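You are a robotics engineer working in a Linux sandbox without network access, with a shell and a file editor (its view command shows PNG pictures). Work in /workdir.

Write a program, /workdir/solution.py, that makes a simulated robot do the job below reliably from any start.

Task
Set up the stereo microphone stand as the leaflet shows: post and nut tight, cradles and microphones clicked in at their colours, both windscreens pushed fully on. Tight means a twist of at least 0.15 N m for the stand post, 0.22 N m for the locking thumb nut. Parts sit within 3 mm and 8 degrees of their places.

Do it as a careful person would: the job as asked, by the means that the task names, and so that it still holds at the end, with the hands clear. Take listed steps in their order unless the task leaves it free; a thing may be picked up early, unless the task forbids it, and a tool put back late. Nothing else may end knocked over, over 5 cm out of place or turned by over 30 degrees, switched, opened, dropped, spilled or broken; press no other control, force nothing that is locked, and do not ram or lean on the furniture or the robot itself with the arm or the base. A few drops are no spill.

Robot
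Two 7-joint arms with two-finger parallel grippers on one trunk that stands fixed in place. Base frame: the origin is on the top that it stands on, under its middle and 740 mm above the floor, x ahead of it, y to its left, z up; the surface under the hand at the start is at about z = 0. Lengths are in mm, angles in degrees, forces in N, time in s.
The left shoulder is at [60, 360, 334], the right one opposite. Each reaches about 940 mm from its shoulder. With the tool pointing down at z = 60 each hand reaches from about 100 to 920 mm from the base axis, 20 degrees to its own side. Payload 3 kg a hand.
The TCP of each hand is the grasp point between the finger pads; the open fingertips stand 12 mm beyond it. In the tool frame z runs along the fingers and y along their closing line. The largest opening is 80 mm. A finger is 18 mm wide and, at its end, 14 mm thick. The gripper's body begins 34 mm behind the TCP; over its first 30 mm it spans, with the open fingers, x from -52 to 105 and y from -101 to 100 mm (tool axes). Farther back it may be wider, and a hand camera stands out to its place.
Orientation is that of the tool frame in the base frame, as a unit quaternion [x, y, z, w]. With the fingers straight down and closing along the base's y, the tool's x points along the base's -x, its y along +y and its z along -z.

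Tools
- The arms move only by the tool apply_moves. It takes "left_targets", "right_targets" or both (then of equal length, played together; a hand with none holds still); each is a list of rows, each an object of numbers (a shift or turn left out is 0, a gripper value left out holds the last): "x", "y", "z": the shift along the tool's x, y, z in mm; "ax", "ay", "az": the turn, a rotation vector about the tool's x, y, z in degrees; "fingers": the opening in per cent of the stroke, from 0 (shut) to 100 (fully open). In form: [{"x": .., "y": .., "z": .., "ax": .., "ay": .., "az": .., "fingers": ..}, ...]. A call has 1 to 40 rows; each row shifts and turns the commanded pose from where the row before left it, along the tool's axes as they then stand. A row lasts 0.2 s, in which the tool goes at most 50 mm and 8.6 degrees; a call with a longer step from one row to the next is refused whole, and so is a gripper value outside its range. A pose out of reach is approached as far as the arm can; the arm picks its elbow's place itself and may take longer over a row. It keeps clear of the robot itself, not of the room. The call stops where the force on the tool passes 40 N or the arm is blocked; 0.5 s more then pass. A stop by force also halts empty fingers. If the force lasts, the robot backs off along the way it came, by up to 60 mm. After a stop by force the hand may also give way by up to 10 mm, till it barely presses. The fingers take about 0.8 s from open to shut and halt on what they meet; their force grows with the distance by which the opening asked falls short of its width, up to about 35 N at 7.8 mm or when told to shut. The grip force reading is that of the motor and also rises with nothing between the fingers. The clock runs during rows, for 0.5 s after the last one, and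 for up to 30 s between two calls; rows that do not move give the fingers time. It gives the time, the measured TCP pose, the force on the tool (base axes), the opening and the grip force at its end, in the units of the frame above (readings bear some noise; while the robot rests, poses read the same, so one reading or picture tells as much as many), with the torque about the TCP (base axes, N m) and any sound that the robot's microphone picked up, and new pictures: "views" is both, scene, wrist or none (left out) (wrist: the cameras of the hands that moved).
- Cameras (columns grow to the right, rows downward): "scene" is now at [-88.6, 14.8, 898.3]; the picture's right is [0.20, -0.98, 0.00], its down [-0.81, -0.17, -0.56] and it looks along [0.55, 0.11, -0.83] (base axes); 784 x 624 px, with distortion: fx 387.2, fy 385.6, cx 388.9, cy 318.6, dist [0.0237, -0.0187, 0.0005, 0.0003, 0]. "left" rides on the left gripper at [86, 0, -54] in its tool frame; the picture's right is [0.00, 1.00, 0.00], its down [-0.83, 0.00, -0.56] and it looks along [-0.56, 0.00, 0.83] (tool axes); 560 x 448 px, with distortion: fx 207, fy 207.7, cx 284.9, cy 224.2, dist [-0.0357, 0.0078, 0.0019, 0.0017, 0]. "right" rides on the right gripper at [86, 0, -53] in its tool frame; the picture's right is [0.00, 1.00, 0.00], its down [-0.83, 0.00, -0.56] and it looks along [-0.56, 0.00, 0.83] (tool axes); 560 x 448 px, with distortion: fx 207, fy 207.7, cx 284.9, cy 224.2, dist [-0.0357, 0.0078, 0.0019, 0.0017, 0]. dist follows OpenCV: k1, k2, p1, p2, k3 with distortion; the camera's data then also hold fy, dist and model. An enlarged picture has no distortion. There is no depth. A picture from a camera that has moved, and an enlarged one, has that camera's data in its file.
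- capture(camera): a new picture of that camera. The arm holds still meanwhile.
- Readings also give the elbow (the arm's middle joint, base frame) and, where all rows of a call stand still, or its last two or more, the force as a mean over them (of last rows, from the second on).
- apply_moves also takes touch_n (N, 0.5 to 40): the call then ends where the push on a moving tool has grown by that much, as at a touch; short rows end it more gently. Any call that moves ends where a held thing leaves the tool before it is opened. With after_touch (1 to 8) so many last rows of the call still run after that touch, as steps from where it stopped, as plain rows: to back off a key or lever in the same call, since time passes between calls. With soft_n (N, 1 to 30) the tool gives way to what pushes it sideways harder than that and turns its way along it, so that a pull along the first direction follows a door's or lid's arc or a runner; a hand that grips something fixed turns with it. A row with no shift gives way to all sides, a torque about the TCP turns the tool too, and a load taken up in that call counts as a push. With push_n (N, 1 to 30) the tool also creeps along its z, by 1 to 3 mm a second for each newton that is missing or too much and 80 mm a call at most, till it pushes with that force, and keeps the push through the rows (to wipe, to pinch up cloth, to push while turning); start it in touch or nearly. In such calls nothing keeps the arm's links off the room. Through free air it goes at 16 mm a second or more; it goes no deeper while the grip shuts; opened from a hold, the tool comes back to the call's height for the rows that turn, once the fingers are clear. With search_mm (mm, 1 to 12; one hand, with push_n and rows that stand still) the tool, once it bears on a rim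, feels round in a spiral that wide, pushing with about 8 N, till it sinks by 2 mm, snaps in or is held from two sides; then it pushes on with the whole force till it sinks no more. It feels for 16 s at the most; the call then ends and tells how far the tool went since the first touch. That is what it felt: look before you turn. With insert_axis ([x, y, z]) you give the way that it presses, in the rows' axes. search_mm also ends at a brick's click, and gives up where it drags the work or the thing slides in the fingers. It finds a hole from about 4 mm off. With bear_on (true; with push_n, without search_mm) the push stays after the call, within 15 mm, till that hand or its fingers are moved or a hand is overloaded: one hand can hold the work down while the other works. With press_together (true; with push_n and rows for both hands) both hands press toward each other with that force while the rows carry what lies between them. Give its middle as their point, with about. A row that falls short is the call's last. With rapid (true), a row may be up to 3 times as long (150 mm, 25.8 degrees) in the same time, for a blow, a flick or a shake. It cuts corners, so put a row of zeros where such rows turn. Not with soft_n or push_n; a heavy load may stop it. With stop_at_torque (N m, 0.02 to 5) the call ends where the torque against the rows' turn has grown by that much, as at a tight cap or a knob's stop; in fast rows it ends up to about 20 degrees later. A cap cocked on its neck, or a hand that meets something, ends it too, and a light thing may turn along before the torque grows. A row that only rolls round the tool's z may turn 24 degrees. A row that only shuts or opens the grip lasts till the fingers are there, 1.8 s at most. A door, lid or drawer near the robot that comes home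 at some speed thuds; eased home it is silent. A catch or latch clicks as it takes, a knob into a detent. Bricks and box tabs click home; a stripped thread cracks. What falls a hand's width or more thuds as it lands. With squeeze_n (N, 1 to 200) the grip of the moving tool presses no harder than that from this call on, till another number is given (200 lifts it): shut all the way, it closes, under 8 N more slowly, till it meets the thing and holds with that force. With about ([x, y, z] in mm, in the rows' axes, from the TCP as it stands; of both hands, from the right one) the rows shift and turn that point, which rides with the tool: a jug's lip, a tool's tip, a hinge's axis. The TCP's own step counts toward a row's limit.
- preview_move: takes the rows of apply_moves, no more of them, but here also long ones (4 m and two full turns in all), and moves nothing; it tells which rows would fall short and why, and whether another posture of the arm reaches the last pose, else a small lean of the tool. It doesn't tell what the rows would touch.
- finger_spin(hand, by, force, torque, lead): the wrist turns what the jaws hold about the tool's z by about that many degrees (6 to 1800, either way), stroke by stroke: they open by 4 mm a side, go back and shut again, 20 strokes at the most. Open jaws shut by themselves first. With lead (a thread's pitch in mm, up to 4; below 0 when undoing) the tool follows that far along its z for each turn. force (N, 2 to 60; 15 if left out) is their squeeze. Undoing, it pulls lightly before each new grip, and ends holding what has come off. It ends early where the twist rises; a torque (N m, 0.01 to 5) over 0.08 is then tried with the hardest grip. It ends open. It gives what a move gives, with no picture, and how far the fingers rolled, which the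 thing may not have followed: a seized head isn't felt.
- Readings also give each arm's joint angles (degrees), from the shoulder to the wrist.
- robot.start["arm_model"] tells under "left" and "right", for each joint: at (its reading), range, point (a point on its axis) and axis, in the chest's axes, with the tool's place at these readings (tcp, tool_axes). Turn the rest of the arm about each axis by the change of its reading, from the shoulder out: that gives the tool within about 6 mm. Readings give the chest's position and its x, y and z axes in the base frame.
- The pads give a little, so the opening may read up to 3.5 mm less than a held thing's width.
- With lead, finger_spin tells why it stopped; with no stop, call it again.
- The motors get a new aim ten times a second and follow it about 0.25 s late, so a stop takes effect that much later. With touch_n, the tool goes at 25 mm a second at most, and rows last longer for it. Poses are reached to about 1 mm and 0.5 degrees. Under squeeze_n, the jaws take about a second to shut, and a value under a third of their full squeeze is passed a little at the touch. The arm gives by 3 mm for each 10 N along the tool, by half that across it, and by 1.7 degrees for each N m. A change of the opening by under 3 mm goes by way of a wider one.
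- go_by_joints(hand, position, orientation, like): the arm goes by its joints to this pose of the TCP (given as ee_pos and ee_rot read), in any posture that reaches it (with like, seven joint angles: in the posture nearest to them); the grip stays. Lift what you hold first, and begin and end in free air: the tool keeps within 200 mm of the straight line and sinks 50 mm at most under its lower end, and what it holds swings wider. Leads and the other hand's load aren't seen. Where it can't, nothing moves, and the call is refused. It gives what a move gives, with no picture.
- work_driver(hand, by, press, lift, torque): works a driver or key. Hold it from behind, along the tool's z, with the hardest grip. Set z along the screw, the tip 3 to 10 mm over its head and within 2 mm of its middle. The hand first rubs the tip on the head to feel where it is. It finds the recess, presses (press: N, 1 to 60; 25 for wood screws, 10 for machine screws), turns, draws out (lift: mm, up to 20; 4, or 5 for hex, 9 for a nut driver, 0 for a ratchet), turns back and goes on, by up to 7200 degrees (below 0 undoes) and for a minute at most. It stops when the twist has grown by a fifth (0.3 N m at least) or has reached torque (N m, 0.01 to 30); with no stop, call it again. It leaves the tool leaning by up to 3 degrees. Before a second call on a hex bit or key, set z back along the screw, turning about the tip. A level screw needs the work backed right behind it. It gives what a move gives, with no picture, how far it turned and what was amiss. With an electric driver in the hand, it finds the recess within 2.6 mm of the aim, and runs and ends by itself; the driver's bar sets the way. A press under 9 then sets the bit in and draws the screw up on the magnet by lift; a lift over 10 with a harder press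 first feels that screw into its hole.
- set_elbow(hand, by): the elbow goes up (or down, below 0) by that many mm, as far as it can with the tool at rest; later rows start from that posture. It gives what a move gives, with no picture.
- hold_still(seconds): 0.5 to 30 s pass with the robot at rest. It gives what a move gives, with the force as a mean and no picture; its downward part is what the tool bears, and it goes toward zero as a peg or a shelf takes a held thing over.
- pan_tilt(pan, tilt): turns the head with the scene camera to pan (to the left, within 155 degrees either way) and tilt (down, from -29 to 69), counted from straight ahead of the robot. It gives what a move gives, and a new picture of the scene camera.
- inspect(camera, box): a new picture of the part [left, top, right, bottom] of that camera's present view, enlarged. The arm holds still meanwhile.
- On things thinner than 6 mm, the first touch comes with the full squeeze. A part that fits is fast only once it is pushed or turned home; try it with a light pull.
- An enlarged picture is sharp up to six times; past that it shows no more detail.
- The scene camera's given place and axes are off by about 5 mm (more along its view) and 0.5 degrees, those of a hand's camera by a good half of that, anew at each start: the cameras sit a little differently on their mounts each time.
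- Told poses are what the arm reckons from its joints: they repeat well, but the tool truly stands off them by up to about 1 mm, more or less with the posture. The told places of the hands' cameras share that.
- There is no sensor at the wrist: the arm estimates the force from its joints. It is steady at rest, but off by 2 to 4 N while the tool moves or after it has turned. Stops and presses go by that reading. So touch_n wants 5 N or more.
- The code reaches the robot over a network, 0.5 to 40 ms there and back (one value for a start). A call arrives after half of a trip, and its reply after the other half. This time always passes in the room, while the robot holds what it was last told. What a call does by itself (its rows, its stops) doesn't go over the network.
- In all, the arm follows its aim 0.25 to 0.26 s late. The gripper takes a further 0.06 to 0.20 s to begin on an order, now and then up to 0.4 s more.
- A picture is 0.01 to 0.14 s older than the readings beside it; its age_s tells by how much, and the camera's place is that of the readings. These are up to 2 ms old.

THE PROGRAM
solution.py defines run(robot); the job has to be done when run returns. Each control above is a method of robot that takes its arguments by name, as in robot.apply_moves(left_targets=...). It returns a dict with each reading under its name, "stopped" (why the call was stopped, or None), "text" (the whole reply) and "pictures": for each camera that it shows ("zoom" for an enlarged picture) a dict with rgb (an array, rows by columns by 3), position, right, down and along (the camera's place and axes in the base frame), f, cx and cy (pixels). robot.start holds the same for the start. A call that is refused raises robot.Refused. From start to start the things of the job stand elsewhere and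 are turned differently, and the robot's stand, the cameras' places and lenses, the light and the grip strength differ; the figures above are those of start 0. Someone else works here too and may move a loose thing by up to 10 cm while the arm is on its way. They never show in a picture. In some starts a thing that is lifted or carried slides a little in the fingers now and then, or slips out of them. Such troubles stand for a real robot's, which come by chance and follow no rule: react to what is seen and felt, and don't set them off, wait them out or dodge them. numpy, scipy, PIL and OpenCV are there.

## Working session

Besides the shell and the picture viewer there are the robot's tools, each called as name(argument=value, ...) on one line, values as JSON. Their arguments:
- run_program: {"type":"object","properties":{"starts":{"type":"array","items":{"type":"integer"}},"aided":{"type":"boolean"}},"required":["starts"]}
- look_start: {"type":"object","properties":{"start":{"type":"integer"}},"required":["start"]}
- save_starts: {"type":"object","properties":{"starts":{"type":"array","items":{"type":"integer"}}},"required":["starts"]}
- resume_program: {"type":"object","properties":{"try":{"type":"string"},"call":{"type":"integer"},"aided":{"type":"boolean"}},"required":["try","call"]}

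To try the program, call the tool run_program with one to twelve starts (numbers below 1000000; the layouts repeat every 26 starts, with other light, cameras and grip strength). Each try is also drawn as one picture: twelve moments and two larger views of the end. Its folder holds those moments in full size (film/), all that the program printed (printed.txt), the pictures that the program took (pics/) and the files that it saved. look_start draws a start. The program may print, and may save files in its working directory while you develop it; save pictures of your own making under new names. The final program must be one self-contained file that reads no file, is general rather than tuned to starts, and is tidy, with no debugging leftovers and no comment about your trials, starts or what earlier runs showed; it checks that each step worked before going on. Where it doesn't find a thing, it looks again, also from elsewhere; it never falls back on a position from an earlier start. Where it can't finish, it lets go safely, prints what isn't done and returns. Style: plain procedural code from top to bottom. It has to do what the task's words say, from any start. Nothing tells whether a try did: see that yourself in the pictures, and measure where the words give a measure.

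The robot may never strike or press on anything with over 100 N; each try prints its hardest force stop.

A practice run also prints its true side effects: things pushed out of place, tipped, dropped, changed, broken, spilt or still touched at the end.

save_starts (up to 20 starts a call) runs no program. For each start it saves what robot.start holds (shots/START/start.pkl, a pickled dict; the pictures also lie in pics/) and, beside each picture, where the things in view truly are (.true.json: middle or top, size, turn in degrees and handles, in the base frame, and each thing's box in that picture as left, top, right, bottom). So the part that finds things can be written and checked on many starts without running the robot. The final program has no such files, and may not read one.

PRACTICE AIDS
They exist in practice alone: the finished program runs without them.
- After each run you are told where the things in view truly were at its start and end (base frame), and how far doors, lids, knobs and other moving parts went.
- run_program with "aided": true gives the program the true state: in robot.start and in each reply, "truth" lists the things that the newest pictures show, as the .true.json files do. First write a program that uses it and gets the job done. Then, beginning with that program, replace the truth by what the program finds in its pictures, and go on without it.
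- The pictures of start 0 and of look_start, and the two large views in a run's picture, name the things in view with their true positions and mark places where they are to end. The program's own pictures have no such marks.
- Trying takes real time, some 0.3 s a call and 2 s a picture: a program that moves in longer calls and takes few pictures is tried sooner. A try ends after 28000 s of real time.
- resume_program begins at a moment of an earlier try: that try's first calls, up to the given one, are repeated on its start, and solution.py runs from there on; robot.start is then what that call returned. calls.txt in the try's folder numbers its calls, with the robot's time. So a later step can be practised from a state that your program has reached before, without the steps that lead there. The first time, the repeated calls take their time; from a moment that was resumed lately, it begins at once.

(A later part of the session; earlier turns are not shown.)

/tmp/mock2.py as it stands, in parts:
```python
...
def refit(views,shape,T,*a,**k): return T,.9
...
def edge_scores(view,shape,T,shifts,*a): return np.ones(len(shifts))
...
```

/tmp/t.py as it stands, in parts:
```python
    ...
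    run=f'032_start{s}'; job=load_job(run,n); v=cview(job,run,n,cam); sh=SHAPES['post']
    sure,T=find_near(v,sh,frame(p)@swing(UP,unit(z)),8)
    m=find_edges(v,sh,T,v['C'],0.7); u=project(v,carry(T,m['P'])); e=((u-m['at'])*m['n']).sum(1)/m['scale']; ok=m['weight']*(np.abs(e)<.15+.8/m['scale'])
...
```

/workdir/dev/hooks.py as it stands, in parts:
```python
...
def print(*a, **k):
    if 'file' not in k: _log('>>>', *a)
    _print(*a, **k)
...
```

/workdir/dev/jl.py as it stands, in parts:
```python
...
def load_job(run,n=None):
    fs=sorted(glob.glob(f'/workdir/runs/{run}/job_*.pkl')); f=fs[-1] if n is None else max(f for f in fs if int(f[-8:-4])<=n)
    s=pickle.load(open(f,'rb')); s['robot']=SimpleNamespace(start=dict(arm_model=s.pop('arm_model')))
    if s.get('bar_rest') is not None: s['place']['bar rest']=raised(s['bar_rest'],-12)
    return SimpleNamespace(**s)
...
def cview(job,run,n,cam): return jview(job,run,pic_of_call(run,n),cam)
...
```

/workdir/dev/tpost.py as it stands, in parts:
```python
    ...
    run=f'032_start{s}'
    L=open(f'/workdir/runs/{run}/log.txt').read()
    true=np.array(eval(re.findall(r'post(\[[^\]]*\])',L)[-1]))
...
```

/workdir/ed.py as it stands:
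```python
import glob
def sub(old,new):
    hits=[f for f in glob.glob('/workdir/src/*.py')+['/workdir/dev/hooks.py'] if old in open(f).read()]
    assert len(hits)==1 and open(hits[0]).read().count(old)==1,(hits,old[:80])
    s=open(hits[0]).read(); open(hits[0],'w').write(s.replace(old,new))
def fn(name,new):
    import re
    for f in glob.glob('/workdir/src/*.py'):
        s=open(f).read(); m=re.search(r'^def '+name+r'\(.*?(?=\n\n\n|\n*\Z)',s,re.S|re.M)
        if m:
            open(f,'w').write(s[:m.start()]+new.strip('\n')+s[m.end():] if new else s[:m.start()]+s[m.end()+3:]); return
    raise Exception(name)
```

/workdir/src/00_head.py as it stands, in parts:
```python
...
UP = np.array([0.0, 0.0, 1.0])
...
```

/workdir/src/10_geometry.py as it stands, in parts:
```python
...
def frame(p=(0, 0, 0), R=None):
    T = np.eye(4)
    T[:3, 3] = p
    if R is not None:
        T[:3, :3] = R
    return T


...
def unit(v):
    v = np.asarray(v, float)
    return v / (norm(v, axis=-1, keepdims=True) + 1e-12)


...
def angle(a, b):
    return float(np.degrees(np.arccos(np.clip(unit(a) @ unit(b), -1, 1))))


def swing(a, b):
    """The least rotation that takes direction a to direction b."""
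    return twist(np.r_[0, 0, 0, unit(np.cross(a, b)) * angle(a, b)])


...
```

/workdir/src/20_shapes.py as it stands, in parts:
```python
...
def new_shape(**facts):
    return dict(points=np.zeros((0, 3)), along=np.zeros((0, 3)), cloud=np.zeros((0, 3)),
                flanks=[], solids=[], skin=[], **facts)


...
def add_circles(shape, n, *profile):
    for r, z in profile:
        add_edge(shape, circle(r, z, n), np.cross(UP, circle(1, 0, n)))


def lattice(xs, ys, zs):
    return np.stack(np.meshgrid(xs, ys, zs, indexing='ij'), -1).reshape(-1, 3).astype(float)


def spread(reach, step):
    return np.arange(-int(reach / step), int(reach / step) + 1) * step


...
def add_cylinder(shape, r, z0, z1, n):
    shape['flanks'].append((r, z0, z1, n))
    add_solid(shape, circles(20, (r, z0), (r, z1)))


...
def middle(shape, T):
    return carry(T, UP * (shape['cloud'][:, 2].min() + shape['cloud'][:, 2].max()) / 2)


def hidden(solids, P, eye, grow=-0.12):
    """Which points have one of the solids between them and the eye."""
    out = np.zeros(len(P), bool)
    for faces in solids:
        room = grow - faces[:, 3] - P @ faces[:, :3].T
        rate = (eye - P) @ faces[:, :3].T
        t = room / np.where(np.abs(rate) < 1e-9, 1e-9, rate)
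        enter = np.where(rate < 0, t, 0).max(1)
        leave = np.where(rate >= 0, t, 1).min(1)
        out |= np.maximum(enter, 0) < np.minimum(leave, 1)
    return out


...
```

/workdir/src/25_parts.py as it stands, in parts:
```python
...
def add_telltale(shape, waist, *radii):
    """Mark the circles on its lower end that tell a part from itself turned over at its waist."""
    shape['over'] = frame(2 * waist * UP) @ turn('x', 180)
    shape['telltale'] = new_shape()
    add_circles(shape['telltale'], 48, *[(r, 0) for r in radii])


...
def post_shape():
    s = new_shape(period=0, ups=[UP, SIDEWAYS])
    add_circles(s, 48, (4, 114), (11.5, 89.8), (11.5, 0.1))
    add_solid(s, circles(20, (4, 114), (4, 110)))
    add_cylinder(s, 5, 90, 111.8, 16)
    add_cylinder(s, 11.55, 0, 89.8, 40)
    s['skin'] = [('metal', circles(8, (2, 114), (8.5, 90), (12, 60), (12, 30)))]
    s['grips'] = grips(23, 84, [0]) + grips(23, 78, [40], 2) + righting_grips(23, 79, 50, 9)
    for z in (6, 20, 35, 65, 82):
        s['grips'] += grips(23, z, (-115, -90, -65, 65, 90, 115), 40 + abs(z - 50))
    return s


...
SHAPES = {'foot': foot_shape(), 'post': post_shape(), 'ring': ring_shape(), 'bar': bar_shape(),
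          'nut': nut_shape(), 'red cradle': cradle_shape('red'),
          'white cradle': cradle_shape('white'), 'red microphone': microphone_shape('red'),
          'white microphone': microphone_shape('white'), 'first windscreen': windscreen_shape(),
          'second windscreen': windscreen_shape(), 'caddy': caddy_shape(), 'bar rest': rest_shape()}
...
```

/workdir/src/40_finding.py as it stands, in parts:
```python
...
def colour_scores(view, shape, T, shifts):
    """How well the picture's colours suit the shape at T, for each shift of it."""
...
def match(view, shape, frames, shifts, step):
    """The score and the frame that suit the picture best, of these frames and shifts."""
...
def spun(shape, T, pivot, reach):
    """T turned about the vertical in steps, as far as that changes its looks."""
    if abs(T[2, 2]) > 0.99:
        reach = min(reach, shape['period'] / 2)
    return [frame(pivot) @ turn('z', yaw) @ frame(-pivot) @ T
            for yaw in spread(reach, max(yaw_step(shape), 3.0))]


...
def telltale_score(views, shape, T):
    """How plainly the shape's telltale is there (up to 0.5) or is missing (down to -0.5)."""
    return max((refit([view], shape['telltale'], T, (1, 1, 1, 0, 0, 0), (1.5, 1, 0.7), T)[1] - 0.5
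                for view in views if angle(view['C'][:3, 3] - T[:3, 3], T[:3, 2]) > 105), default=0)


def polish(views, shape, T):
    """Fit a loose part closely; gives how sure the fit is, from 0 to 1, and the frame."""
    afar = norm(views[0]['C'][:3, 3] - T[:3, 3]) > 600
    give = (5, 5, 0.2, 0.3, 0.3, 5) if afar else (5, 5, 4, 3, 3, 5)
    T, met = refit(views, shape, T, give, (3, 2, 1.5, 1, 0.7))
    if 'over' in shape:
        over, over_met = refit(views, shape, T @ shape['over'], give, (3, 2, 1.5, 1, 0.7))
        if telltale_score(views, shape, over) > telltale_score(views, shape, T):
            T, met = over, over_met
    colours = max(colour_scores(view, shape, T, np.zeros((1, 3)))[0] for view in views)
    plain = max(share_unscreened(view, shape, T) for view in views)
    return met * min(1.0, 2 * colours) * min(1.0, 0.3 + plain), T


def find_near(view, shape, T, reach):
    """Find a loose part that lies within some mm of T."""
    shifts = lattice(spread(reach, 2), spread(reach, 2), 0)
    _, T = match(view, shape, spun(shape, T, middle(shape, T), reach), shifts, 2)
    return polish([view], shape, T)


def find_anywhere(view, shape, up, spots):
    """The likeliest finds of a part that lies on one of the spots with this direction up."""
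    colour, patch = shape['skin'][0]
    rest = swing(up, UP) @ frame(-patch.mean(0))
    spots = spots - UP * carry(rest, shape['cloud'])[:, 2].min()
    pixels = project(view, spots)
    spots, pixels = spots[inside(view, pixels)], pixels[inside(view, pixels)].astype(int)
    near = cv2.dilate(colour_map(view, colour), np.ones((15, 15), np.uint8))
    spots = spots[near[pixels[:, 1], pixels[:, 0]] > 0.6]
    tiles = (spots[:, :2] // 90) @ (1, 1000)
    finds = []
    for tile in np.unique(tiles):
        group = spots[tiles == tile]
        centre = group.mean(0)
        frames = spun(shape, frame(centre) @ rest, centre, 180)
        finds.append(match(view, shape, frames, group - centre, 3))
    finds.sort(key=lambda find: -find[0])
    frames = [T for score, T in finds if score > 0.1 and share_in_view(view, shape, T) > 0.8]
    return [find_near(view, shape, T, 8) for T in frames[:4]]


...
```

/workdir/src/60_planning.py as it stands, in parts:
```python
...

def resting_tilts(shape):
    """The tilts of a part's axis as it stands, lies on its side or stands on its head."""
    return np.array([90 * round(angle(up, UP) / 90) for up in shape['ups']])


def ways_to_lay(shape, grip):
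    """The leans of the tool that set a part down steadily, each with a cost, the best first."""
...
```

View /workdir/m0.png

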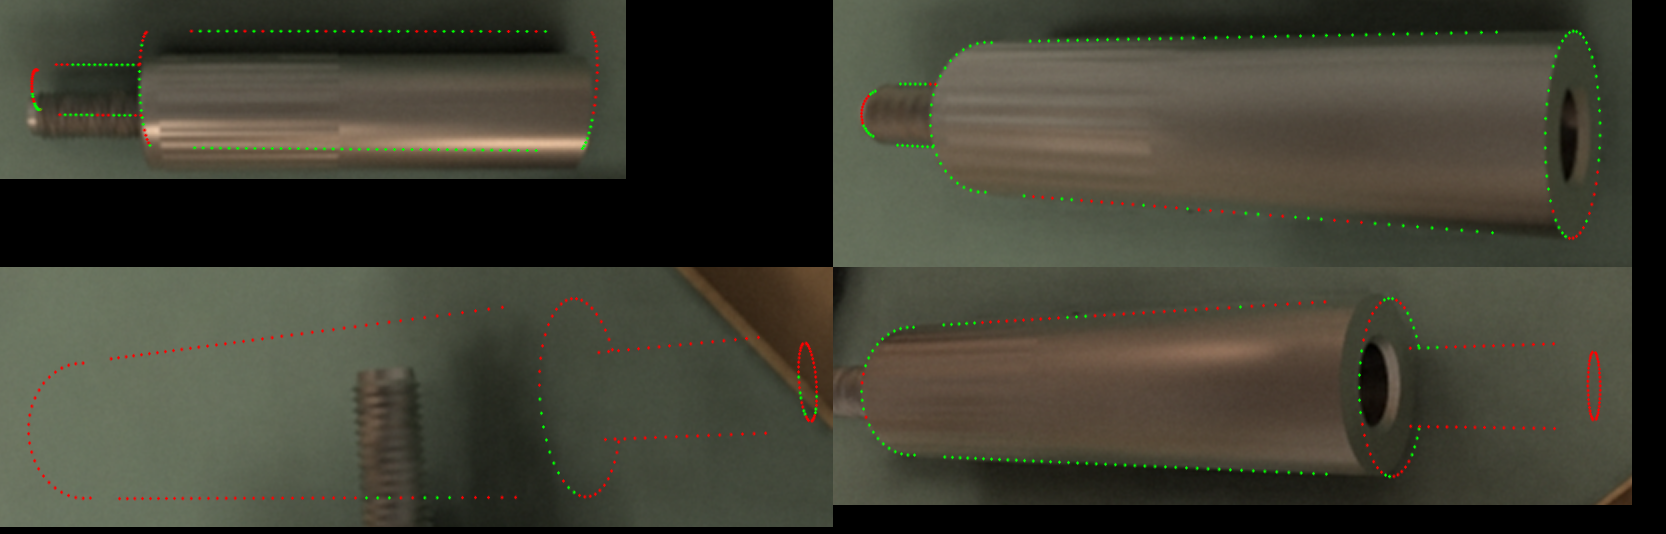

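```bash
cd /workdir && PYTHONPATH=/workdir python3 - <<'E'
from ed import *
fn('match','''def matches(view, shape, frames, shifts, step):
    """Scores and frames that suit the picture, of these frames and shifts; the best first."""
    scores = np.zeros((len(frames), len(shifts)))
    for row, T in zip(scores, frames):
        colours = colour_scores(view, shape, T, shifts)
        keep = colours > 0.25
        if keep.any():
            row[keep] = np.sqrt(colours[keep]) * edge_scores(view, shape, T, shifts[keep], step)
    for _ in range(5):
        i, k = np.unravel_index(scores.argmax(), scores.shape)
        yield scores[i, k], frame(shifts[k]) @ frames[i]
        scores[:, norm(shifts - shifts[k], axis=1) < 2.1 * step] = 0
''')
fn('find_near','''def find_near(view, shape, T, reach):
    """Find a loose part that lies within some mm of T."""
    shifts = lattice(spread(reach, 2), spread(reach, 2), 0)
    best = (0.0, T)
    for _, F in matches(view, shape, spun(shape, T, middle(shape, T), reach), shifts, 2):
        best = max(best, polish([view], shape, F), key=lambda find: find[0])
        if not 0.35 < best[0] < 0.72:
            break
    return best
''')
sub("finds.append(match(view, shape, frames, group - centre, 3))","finds.append(next(matches(view, shape, frames, group - centre, 3)))")
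sub('''        if telltale_score(views, shape, over) > telltale_score(views, shape, T):
''','''        if over_met + telltale_score(views, shape, over) > met + telltale_score(views, shape, T):
''')
sub('''    add_cylinder(s, 11.55, 0, 89.8, 40)
''','''    add_cylinder(s, 11.55, 0, 89.8, 40)
    add_telltale(s, 45, 5.6)
''')
E
python3 /tmp/t.py; cat > /tmp/t2.py <<'E'
exec(open('/workdir/dev/jl.py').read())
for s,n,cam,p,z in ((100,142,'left',(441,139,20.5),(-.6,-.8,0)),(100,107,'right',(424.3,51.1,20.5),(-.66,-.75,0))):
    run=f'032_start{s}'; job=load_job(run,n); v=cview(job,run,n,cam); sh=SHAPES['post']
    sure,T=find_near(v,sh,frame(p)@swing(UP,unit(z)),8)
    for r in np.arange(5,7.1,.25):
        t=new_shape(); add_circles(t,48,(r,0)); print(r,refit([v],t,T,(1,1,1,0,0,0),(1.5,1,.7),T)[1].round(2),end='; ')
    print()
E
python3 /tmp/t2.py
```

```text
100 140 0.78 0.77 [0.68] [442.46 136.91  19.57] [-0.61 -0.79  0.01] tip 26 0.63; top 20 0.89; bot 26 0.8; stud 32 0.58; flank 80 0.86; 
100 142 0.73 0.73 [0.72] [442.54 137.11  19.25] [-0.61 -0.79  0.  ] tip 19 0.43; top 25 0.89; bot 48 0.71; stud 16 0.81; flank 80 0.74; 
100 131 0.06 0.14 [0.2] [423.38  14.05  23.72] [-0.78  0.62  0.01] tip 44 0.29; top 41 0.21; bot 25 0.03; stud 32 0.06; flank 80 0.09; 
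100 107 0.65 0.64 [0.73] [363.77 -16.22  19.95] [0.67 0.75 0.  ] tip 17 0.96; top 25 0.79; bot 48 0.34; stud 12 0.43; flank 80 0.74; 
100 84 0.78 0.76 [0.92] [395.59 -81.33  23.5 ] [ 0.03  1.   -0.05] tip 28 0.66; top 25 0.96; bot 41 0.76; stud 28 0.65; flank 80 0.78; 
5.0 0.58; 5.25 0.47; 5.5 0.44; 5.75 0.7; 6.0 0.73; 6.25 0.73; 6.5 0.71; 6.75 0.65; 7.0 0.6; 
5.0 0.57; 5.25 0.62; 5.5 0.55; 5.75 0.53; 6.0 0.91; 6.25 0.9; 6.5 0.83; 6.75 0.7; 7.0 0.38; 
```

```bash
cd /workdir && PYTHONPATH=/workdir python3 - <<'E'
from ed import *
sub("add_telltale(s, 45, 5.6)","add_telltale(s, 45, 6.15)")
sub('''def resting_tilts(shape):
    """The tilts of a part's axis as it stands, lies on its side or stands on its head."""
    return np.array([90 * round(angle(up, UP) / 90) for up in shape['ups']])


''','')
sub('''def hidden(solids''','''def resting_tilts(shape):
    """The tilts of a part's axis as it stands, lies on its side or stands on its head."""
    return np.array([90 * round(angle(up, UP) / 90) for up in shape['ups']])


def hidden(solids''')
sub("    if 'over' in shape:\n","    if 'over' in shape and angle(T[:3, 2], -UP) < resting_tilts(shape).max() + 30:\n")
E
cat > dev/tflip.py <<'E'
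exec(open('/workdir/dev/jl.py').read())
import re,sys
for run in sys.argv[1:]:
    L=open(f'/workdir/runs/{run}/log.txt').read().split('\n'); o=[]; last={}; prev=None
    for l in L:
        m=re.match(r'\[(\d+) \S+\s+(near|afresh) ([a-z ]+?) (?:[0-9.]+ )?\[([^\]]*)\] z\[([^\]]*)\]',l)
        if m and (m[2]=='afresh' or last.get(m[3],[0])[0]!=int(m[1])): last[m[3]]=(int(m[1]),frame(np.array(m[4].split(),float))@swing(UP,unit(np.array(m[5].split(),float)+(1e-3,0,0))))
        m=re.match(r'\[(\d+) \S+\s+plan ([a-z ]+) (left|right)',l)
        if m and 'over' in SHAPES[m[2]]:
            n,name,cam=int(m[1]),m[2],m[3]; sh=SHAPES[name]; job=load_job(run,n); v=cview(job,run,n,cam); T=last[name][1]
            vs=[v] if last[name][0]==n else [prev,v]; prev=v
            g=(5,5,4,3,3,5); R=(3,2,1.5,1,.7)
            A,a=refit(vs,sh,T,g,R); B,b=refit(vs,sh,A@sh['over'],g,R)
            if name=='post' and A[2,2]>.9: continue
            o.append(f"{name.split()[-1][0]}{len(vs)}/{angle(T[:3,2],UP):.0f}:{a-b:.2f}{telltale_score(vs,sh,A)-telltale_score(vs,sh,B):+.2f}".replace('0.','.'))
    print(run[-3:],' '.join(o),flush=True)
E
python3 dev/tflip.py $(ls runs | grep "^031") 032_start{98,100,104,105,106,108}
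```

```text
t85 n1/0:.05+.31 n2/0:.02+.29 w1/90:.11+.00 w2/90:.26+.40 w1/90:.07+.00 w2/90:.22+.42
t86 n1/1:.05+.33 n2/1:.04+.34 n1/1:.04+.33 n2/1:.04+.34 w1/90:.22+.00 w2/90:.25+.41 w1/90:.19+.00 w2/90:.23+.38
t87 n1/1:.03+.31 n2/1:-.04+.35 w1/90:.18+.00 w2/90:.27+.41 w1/90:.08+.00 w2/90:.26+.43
t88 n1/1:.05+.34 n2/1:.17+.34 w1/90:.15+.00 w2/90:.16+.40 w1/90:.17+.00 w2/90:.18+.40
t89 n1/1:.03+.31 n2/1:.01+.24 w1/90:.18+.00 w2/90:.24+.40 w1/90:.12+.00 w2/90:.28+.37
t90 n1/1:.04+.30 n2/1:-.00+.31 w1/90:.14+.00 w2/90:.25+.30 w1/90:.13+.00 w2/90:.34+.32
t91 n1/0:.15+.26 n2/0:.31+.26 w1/91:.11+.00 w2/91:.24+.37 w1/91:.09+.00 w2/91:.23+.39
t92 n1/1:.03+.32 n2/1:-.03+.33 w1/90:.02+.00 w2/90:.24+.42 w1/90:.18+.00 w2/90:.18+.41
t93 n1/1:.04+.28 n2/1:.37+.26 w1/91:.12+.00 w2/91:.26+.44 w1/91:.09+.00 w2/91:.07+.38 w1/90:.01+.00 w2/90:.01+.39
t94 n1/1:.03+.29 n2/1:.01+.30 w1/90:.13+.00 w2/90:.25+.37 w1/90:.13+.00 w2/90:.06+.34 w1/90:.02+.00 w2/90:.03+.32 w1/89:.24+.00 w2/89:.23+.33 w1/89:.26+.00 w2/89:.20+.36 w1/90:.24+.00 w2/90:.22+.34 w1/89:.12+.00 w2/89:.23+.31 w1/90:.07+.00 w2/90:.18+.31
t95 n1/1:.04+.32 n2/1:.01+.32 w1/90:.09+.00 w2/90:.19+.36 w1/90:.13+.00 w2/90:.22+.41
t96 n1/0:.03+.31 n2/0:-.03+.29 w1/90:.18+.00 w2/90:.24+.36 w1/90:.07+.00 w2/90:.25+.34
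t98 n1/0:.04+.28 n2/0:-.04+.27 w1/90:.17+.00 w2/90:.26+.40 w1/90:.06+.00 w2/90:.26+.40 w1/90:.04+.00 w2/90:.24+.40 w1/90:.04+.00 w2/90:.08+.38
100 p1/93:.15+.00 p2/93:.01+.42 p1/91:-.19+.00 p2/91:-.17-.41 p1/91:.15+.00 p1/93:.09+.00 p1/89:-.00+.00 p1/91:.06+.00
104 n1/1:.03+.33 n2/1:.04+.33 n1/179:.29+.21 n2/179:-.14+.31 n1/101:.15+.00 n1/100:.14+.00 n1/100:.15+.00 n1/88:.04+.00
105 n1/0:.05+.33 n2/0:.05+.36 w1/90:.10+.00 w2/90:.26+.44 w1/90:.12+.00 w2/90:.22+.41 w1/90:.12+.00 w2/90:.25+.41 w1/90:.07+.00 w2/90:.28+.38 w1/90:.01+.00 w2/90:-.01+.40
106 n1/0:.04+.33 n2/0:-.02+.32 n1/179:.20+.09 n2/179:.07+.29
108 n1/1:.03+.31 n2/1:-.03+.33 n1/180:.27+.26 n2/180:.03+.31 n1/180:.22+.24 n2/180:.03+.31 n1/90:.31+.00 n2/90:.20+.00 n1/2:.02+.32 n2/2:.04+.34 w1/90:.13+.00 w2/90:.27+.41 w1/90:.15+.00 w2/90:.24+.41 w1/90:.15+.00 w2/90:.25+.41
```

```bash
cd /workdir && ./mk.sh && awk 'length>100' src/*.py | head; wc -l src/*.py solution.py; cat dev/opt.json; cat mk.sh
```

```text
2080 solution.py
    30 src/00_head.py
    77 src/10_geometry.py
   125 src/20_shapes.py
   223 src/25_parts.py
   120 src/30_fitting.py
   144 src/40_finding.py
   131 src/50_arms.py
    46 src/55_cameras.py
   195 src/60_planning.py
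   232 src/65_survey.py
   318 src/70_handling.py
   333 src/80_steps.py
  2080 solution.py
  4054 total
{"dump":1,"limit":6000,"drop":{"post":0.5,"ring":0.3,"bar":0.4,"nut":0.5,"cradle":0.5,"microphone":0.5,"windscreen":0.6},"resume":""}#!/bin/bash
cd /workdir
if [ "$1" = final ]; then cat src/*.py > solution.py; else cat src/*.py dev/hooks.py $1 > solution.py; fi
python3 -c "import solution" && wc -l solution.py
```

```bash
cd /workdir && cat src/00_head.py src/50_arms.py src/55_cameras.py src/60_planning.py
```

```text
"""Sets up the stereo microphone stand in the leaflet's order.

Lengths are in mm, angles in degrees, and a frame is a 4 x 4 matrix. Parts are found by
their colours and measured by fitting their edges to enlarged pictures.
"""
import re
from itertools import product
from types import SimpleNamespace

import cv2
import numpy as np
from numpy.linalg import inv, norm
from scipy.spatial import ConvexHull, KDTree
from scipy.spatial.transform import Rotation as Rot

UP = np.array([0.0, 0.0, 1.0])
SIDEWAYS, OVER = (1, 0, 0), (0.001, 0, -1)
SIDE = {'left': 1, 'right': -1}
OTHER = {'left': 'right', 'right': 'left'}
STROKE = 80.0
BOARD_TOP = 9.0
REST_HEIGHT = 12.0
SURE = 0.55
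IN_PLACE = 2.5


class Setback(Exception):
    """A step did not work out and may be tried again."""


# ------------------------------------------------------------ moving the arms

def call(job, control, **arguments):
    """Use one of the robot's controls, keep its readings, and count the clips by their sounds."""
    try:
        reply = getattr(job.robot, control)(**arguments)
    except job.robot.Refused as refusal:
        raise Setback(f'{control} was refused: {refusal}')
    job.readings.update({k: v for k, v in reply.items() if k.startswith(tuple(SIDE))})
    for line in re.findall(r'heard:.*', reply['text']):
        job.clips += line.count('snap') - line.count('pop')
    return reply


def tool(job, hand):
    return frame(job.readings[hand + '_ee_pos'] + job.offset[hand],
                 Rot.from_quat(job.readings[hand + '_ee_rot']).as_matrix())


def width(job, hand):
    return job.readings[hand + '_gripper_width']


def force_on(job, hand):
    return np.array(job.readings[hand + '_contact_force'])


def downward(point, yaw):
    """A tool frame with the fingers straight down."""
    return frame(point) @ turn('z', yaw) @ turn('y', 180)


def yaw_of(T):
    return bearing(-(swing(T[:3, 2], -UP) @ T)[:3, 0])


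def from_shoulder(job, hand, point):
    return np.asarray(point)[:2] - job.robot.start['arm_model'][hand]['point'][0][:2]


def heading(job, hand, point):
    return bearing(from_shoulder(job, hand, point))


def wrist_angle(job, hand, T):
    """About what the last joint reads at this tool frame; its range's middle is -45."""
    return wrap(SIDE[hand] * (yaw_of(T) - heading(job, hand, T[:3, 3])) + 45) - 45


def way(A, B, pace, swivel=0.0):
    """Frames, a row apart, that lead straight from A to B, swivelling about the vertical."""
    rest = untwist(inv(turn('z', swivel) @ A) @ B)[3:]
    shift = B[:3, 3] - A[:3, 3]
    n = int(max(norm(shift) / pace, (abs(swivel) + norm(rest)) / min(8.3, pace))) + 1
    return [frame(A[:3, 3] + t * shift,
                  (turn('z', t * swivel) @ A @ twist(np.r_[0, 0, 0, t * rest]))[:3, :3])
            for t in np.arange(1, n + 1) / n]


def check_move(job, hand, reply):
    """Make sure that a move came to its end, with the held part still in the fingers."""
    lost = hand in job.held and width(job, hand) < 6
    if lost or reply['stopped']:
        job.aim[hand] = tool(job, hand)
        raise Setback(f'the {job.held.pop(hand)[0]} slipped out of the fingers' if lost
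                      else f'the {hand} arm was {reply["stopped"]}')


def play(job, hand, frames, opening=None, rest=0, **options):
    """Lead the commanded pose through these frames, then rest for some rows."""
    steps = [untwist(inv(A) @ B) for A, B in zip([job.aim[hand]] + frames, frames)]
    rows = [dict(zip(('x', 'y', 'z', 'ax', 'ay', 'az'), step.tolist())) for step in steps]
    rows += [{} for _ in range(rest)]
    if opening is not None:
        rows[0]['fingers'] = float(np.clip(100 * opening / STROKE, 0, 100))
    for i in range(0, len(rows), 40):
        reply = call(job, 'apply_moves', **{hand + '_targets': rows[i:i + 40]}, **options)
        check_move(job, hand, reply)
    if frames:
        job.aim[hand] = frames[-1]


def glide(job, hand, T, pace=45.0, swivel=0.0, **options):
    """Go straight to T through free air, and learn what the arm falls short by."""
    play(job, hand, way(job.aim[hand], T, pace, swivel), **options)
    miss = untwist(inv(T) @ tool(job, hand))
    job.aim[hand] = T @ twist(miss * (0.4 if norm(miss) < 1.5 else 1.0))
    if norm(miss) > 8:
        raise Setback(f'the {hand} arm does not reach {T[:3, 3].round()}')


def settle(job, hand, T):
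    """Go to T as exactly as the arm can."""
    idle = force_on(job, hand)
    for _ in range(5):
        glide(job, hand, T, pace=6.0, rest=1)
        if norm(force_on(job, hand) - idle) > 13:
            job.aim[hand] = tool(job, hand)
            raise Setback(f'the {hand} hand has met something')
        if norm(tool(job, hand)[:3, 3] - T[:3, 3]) < 0.45:
            return


def set_fingers(job, hand, opening):
    play(job, hand, [], opening=opening, rest=3)
    if norm(tool(job, hand)[:3, 3] - job.aim[hand][:3, 3]) > 1.2:
        job.aim[hand] = tool(job, hand)


def feel(job, hand, T):
    """Take a short step to T; gives the force on the tool once it rests."""
    play(job, hand, way(job.aim[hand], T, 1.5), rest=3)
    return force_on(job, hand)


def swing_arm(job, hand, T, like):
    """Go to T by the joints, into the posture nearest to these joint angles."""
    reply = call(job, 'go_by_joints', hand=hand, position=(T[:3, 3] - job.offset[hand]).tolist(),
                 orientation=Rot.from_matrix(T[:3, :3]).as_quat().tolist(), like=like)
    job.aim[hand] = tool(job, hand)
    check_move(job, hand, reply)


def swivel_to(job, hand, T):
    """The turn about the vertical to T that keeps the last joint within its range."""
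    A = job.aim[hand]
    roll = wrist_angle(job, hand, T) - job.readings[hand + '_joint angles'][6]
    rough = SIDE[hand] * roll + heading(job, hand, T[:3, 3]) - heading(job, hand, A[:3, 3])
    return rough + wrap(yaw_of(T) - yaw_of(A) - rough)


# ------------------------------------------------------------ taking pictures

def told_view(picture):
    axes = np.array([picture['right'], picture['down'], picture['along']]).T
    return dict(C=frame(picture['position'], Rot.from_matrix(axes).as_matrix()),
                f=picture['f'], fy=picture.get('fy', picture['f']), cx=picture['cx'],
                cy=picture['cy'], dist=picture.get('dist'), rgb=picture['rgb'], screens=[])


def screens(job, camera):
    """What may hide an edge from this camera: the stand, the hands and what they hold."""
    things = [(SHAPES[name], job.place[name]) for name in job.stand]
    for hand in SIDE:
        T = tool(job, hand)
        things.append((shape_of(finger_boxes(width(job, hand))), T))
        if hand != camera:
            things.append((shape_of(HAND_BOXES), T))
        if hand in job.held:
            name, grip = job.held[hand]
            things.append((SHAPES[name], T @ inv(grip)))
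    return [(shape, inv(T)) for shape, T in things]


def zoom(job, camera, points, margin, colours=True):
    """An enlarged picture of these points, with a margin in mm around them."""
    lens = dict(job.lens[camera])
    told = tool(job, camera) @ job.mount[camera] if camera in SIDE else lens['C']
    lens['C'] = told @ job.fix[camera]
    size = np.array(lens['rgb'].shape[1::-1])
    pixels = project(lens, points)
    pad = margin * pixels_per_mm(lens, points.mean(0))
    low, high = np.clip([pixels.min(0) - pad, pixels.max(0) + pad], 0, size)
    half = size * max(((high - low) / size).max(), 1 / 6) / 2
    centre = np.clip((low + high) / 2, half, size - half)
    box = [int(v) for v in np.r_[centre - half, centre + half]]
    view = told_view(call(job, 'inspect', camera=camera, box=box)['pictures']['zoom'])
    view['C'] = frame(job.offset[camera]) @ view['C'] @ job.fix[camera]
    view['board tone'] = job.tone[camera] if colours else None
    view['screens'] = screens(job, camera)
    return view


def outline(job, name):
    return carry(job.place[name], SHAPES[name]['cloud'])


# --------------------------------------------------- planning grips and ways

def seat_of(job, name):
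    base, seat, _ = SEATS[name]
    return job.place[base] @ seat


def ground(job, P):
    """The height of the table, the board or the caddy under these points."""
    z = np.zeros(len(P))
    for T, half, top in ((job.board, (170, 405), 0), (job.place.get('caddy'), (132, 102), 5)):
        if T is not None:
            z[(np.abs(carry(inv(T), P)[:, :2]) < half).all(1)] = BOARD_TOP + top
    return z


def obstacles(job, without=None):
    """Points on all things, and on the leaflet that leans back from the board's near edge."""
    leaflet = job.board @ frame((-182, 0, 0)) @ turn('y', -30)
    return np.vstack([carry(leaflet, lattice(0, spread(300, 12), np.arange(0, 310, 12)))]
                     + [outline(job, name) for name in job.place if name != without])


def gap(boxes, T, cloud):
    """The least distance, up to 30 mm, from boxes in the frame T to the points."""
    P = carry(inv(T), cloud)
    P = P[((P > boxes[:, 0].min(0) - 30) & (P < boxes[:, 1].max(0) + 30)).all(1), None]
    outside = np.maximum(np.maximum(boxes[:, 0] - P, P - boxes[:, 1]), 0)
    return norm(outside, axis=2).min(initial=30.0)


def strain(job, hand, T):
    """How awkward a tool frame is for the arm; infinite out of range or near the other hand."""
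    lean = angle(T[:3, 2], -UP)
    roll = wrist_angle(job, hand, T)
    arm = from_shoulder(job, hand, carry(T, (0, 0, -207)))
    ahead, across = (turn('z', -bearing(arm)) @ T)[:2, 2]
    if (lean > 62 or ahead > 0.52 or abs(roll + 45) > 148 - lean / 2 - 50 * abs(across)
            or not 180 < norm(arm) < 795 - lean / 1.5
            or norm((T - aside(job, OTHER[hand]))[:2, 3]) < 245):
        return np.inf
    return lean / 12 + 10 * max(0.0, ahead - 0.3) + abs(roll) / 200 + ((roll + 45) / 125) ** 6


def forearm_gap(job, hand, T):
    """The room between the stand and the forearm's thick end, which lies across the wrist."""
    wrist = carry(T, (0, 0, -207))
    end = frame(wrist) @ turn('z', heading(job, hand, wrist)) @ frame((-88, 0, 0))
    P = carry(inv(end), np.vstack([outline(job, name)[::9] for name in job.stand]))
    return norm(P - np.clip(P, (0, -80, 0), (0, 80, 0)), axis=1).min() - 55


def turns_about(job, hand, T):
    """Whether the hand is already at T, but facing the other way."""
    move = untwist(inv(job.aim[hand]) @ T)
    return norm(move[:3]) < 70 and norm(move[3:]) > 150


def holds(name, T, grip):
    """The tool frames that hold a part at T by this grip."""
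    return [T @ turn('z', a) @ grip for a in range(0, 360, SHAPES[name]['period'] or 15)]


def easiest(job, hand, frames, openings, cloud):
    """The cost of the best of these tool frames, and that frame, raised clear of the ground."""
    options = [(strain(job, hand, T), T) for T in frames if T[2, 2] < -0.4]
    fingers = np.vstack([finger_boxes(opening) for opening in openings])
    corners = np.vstack([lattice(*box.T) for box in np.vstack([fingers, HAND_BOXES + 3 * UP])])
    best = (np.inf, None)
    for cost, T in sorted(options, key=lambda option: option[0]):
        if cost >= best[0]:
            break
        P = carry(T, corners)
        lift = max(0.0, (ground(job, P) + 2 - P[:, 2]).max())
        T = raised(T, lift)
        room = np.array([gap(fingers, T, cloud), gap(HAND_BOXES, T, cloud)])
        if lift < 6.5 and room.min() > 0.3:
            cost += lift + ((10, 30) / np.minimum(room, (10, 30))).sum() - 3
            cost += max(0.0, 15 - forearm_gap(job, hand, T)) / 2 + 40 * turns_about(job, hand, T)
            cost += 5 ** sum(norm(untwist(inv(F) @ T)) < 10 for F in job.bad_grips)
            best = min(best, (cost, T), key=lambda option: option[0])
    return best


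def fitters(name):
    """The hands that can put a part on; the microphones' heads point to the right."""
    return ['right'] if 'windscreen' in name else list(SIDE)


def seating(job, hand, name, grip, across, cloud):
    """The cost and the tool frame of putting a part on its seat by this grip, from above."""
    frames = holds(name, raised(seat_of(job, name), 2), grip)
    frames = [T for T in frames if angle(T[:3, 2], -UP) < 24 and hand in fitters(name)]
    return easiest(job, hand, frames, (across, across + 10), cloud)


def ways_to_lay(shape, grip):
    """The leans of the tool that set a part down steadily, each with a cost, the best first."""
    tilts = resting_tilts(shape)
    ways = []
    for lean in range(-40, 51, 5):
        misses = np.abs(tilts - angle((grip @ turn('y', -lean))[:3, 2], -UP))
        wrong = abs(tilts[misses.argmin()] - tilts[0])
        ways.append((wrong / 3 + misses.min() / 3 + (misses.min() / 12) ** 4, lean))
    return sorted(ways)


def plan_grip(job, hand, name, place):
    """The cost, tool frame, opening and width of the best grip on a loose part at this place.

    Best is one that seats the part, next one that sets it down the right way up."""
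    shape, cloud = SHAPES[name], obstacles(job, name)
    best = (np.inf, None, None, None)
    for base, across, grip in sorted(shape['grips'] + askew_grips(shape), key=lambda g: g[0]):
        if base >= best[0] or gap(HAND_BOXES, grip, shape['cloud']) < 2:
            continue
        base += min(seating(job, hand, name, grip, across, cloud)[0] / 3,
                    30 + ways_to_lay(shape, grip)[0][0])
        frames = holds(name, place, grip)
        for slack, extra in ((20, 0.0), (14, 0.5), (9, 1.5), (5, 4.0)):
            if base + extra < best[0]:
                cost, T = easiest(job, hand, frames, (across, across + slack), cloud)
                if base + extra + cost < best[0]:
                    best = (base + extra + cost, T, across + slack, across)
    return best


def best_hand(job, name, place):
    """The cost of taking a loose part from this place, and the hand that does it best."""
    return min((min(plan_grip(job, hand, name, place)[0], 500)
                + norm(from_shoulder(job, hand, place[:3, 3])) / 10, hand)
               for hand in SIDE)


def bulk(job, hand):
    """Boxes around the hand and what it holds."""
    boxes = [HAND_BOXES, [((-11, -68, -37), (11, 68, 12))]]
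    if hand in job.held:
        name, grip = job.held[hand]
        P = carry(inv(grip), SHAPES[name]['cloud'])
        boxes.append([(P.min(0), P.max(0))])
    return np.vstack(boxes)


def headroom(job, hand, frames, room=15):
    """How far these tool frames have to be raised to be clear of everything."""
    boxes, cloud = bulk(job, hand), obstacles(job)
    for lift in range(0, 300, 15):
        if all(gap(boxes, raised(T, lift), cloud) > room for T in frames):
            return lift
    raise Setback(f'the {hand} hand has no clear way')


def travel(job, hand, T, opening=None, rest=0):
    """Go to T: up as far as needed, across and down."""
    swivel = swivel_to(job, hand, T)
    A, B = job.aim[hand], T
    if headroom(job, hand, way(A, B, 25, swivel)):
        level = max(A[2, 3], B[2, 3])
        A, B = raised(A, level - A[2, 3]), raised(B, level - B[2, 3])
        lift = headroom(job, hand, way(A, B, 25, swivel))
        A, B = raised(A, lift), raised(B, lift)
    if A[2, 3] > job.aim[hand][2, 3] + 1:
        glide(job, hand, A)
    if B[2, 3] > T[2, 3] + 1:
        glide(job, hand, B, swivel=swivel, opening=opening)
        glide(job, hand, T, pace=35, rest=rest)
    else:
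        glide(job, hand, T, swivel=swivel, opening=opening, rest=rest)


def aside(job, hand):
    """The hand's resting place, out of the head camera's view of the board."""
    point = (450, 440 * SIDE[hand], 330)
    return downward(point, heading(job, hand, point))


def park(job, hand):
    """Take the hand aside, with its elbow upright."""
    T = aside(job, hand)
    away = norm(untwist(inv(T) @ job.aim[hand])) > 10
    aloft = hand not in job.held and job.aim[hand][2, 3] > 280
    if away and not aloft:
        travel(job, hand, T)
    if away and aloft or abs(job.readings[hand + '_joint angles'][2]) > 12:
        swing_arm(job, hand, T, [-10, -25, 0, 145, 0, 60, 0])


def overlook(job, hand, point):
    """Bring the hand's camera above a point."""
    T = downward(point + 160 * UP, heading(job, hand, point)) @ frame((-25, 0, 0))
    T = T @ frame((max(0.0, norm(from_shoulder(job, hand, T[:3, 3])) - 720), 0, 0))
    travel(job, hand, raised(T, headroom(job, hand, [T], 20)), opening=STROKE, rest=2)
```

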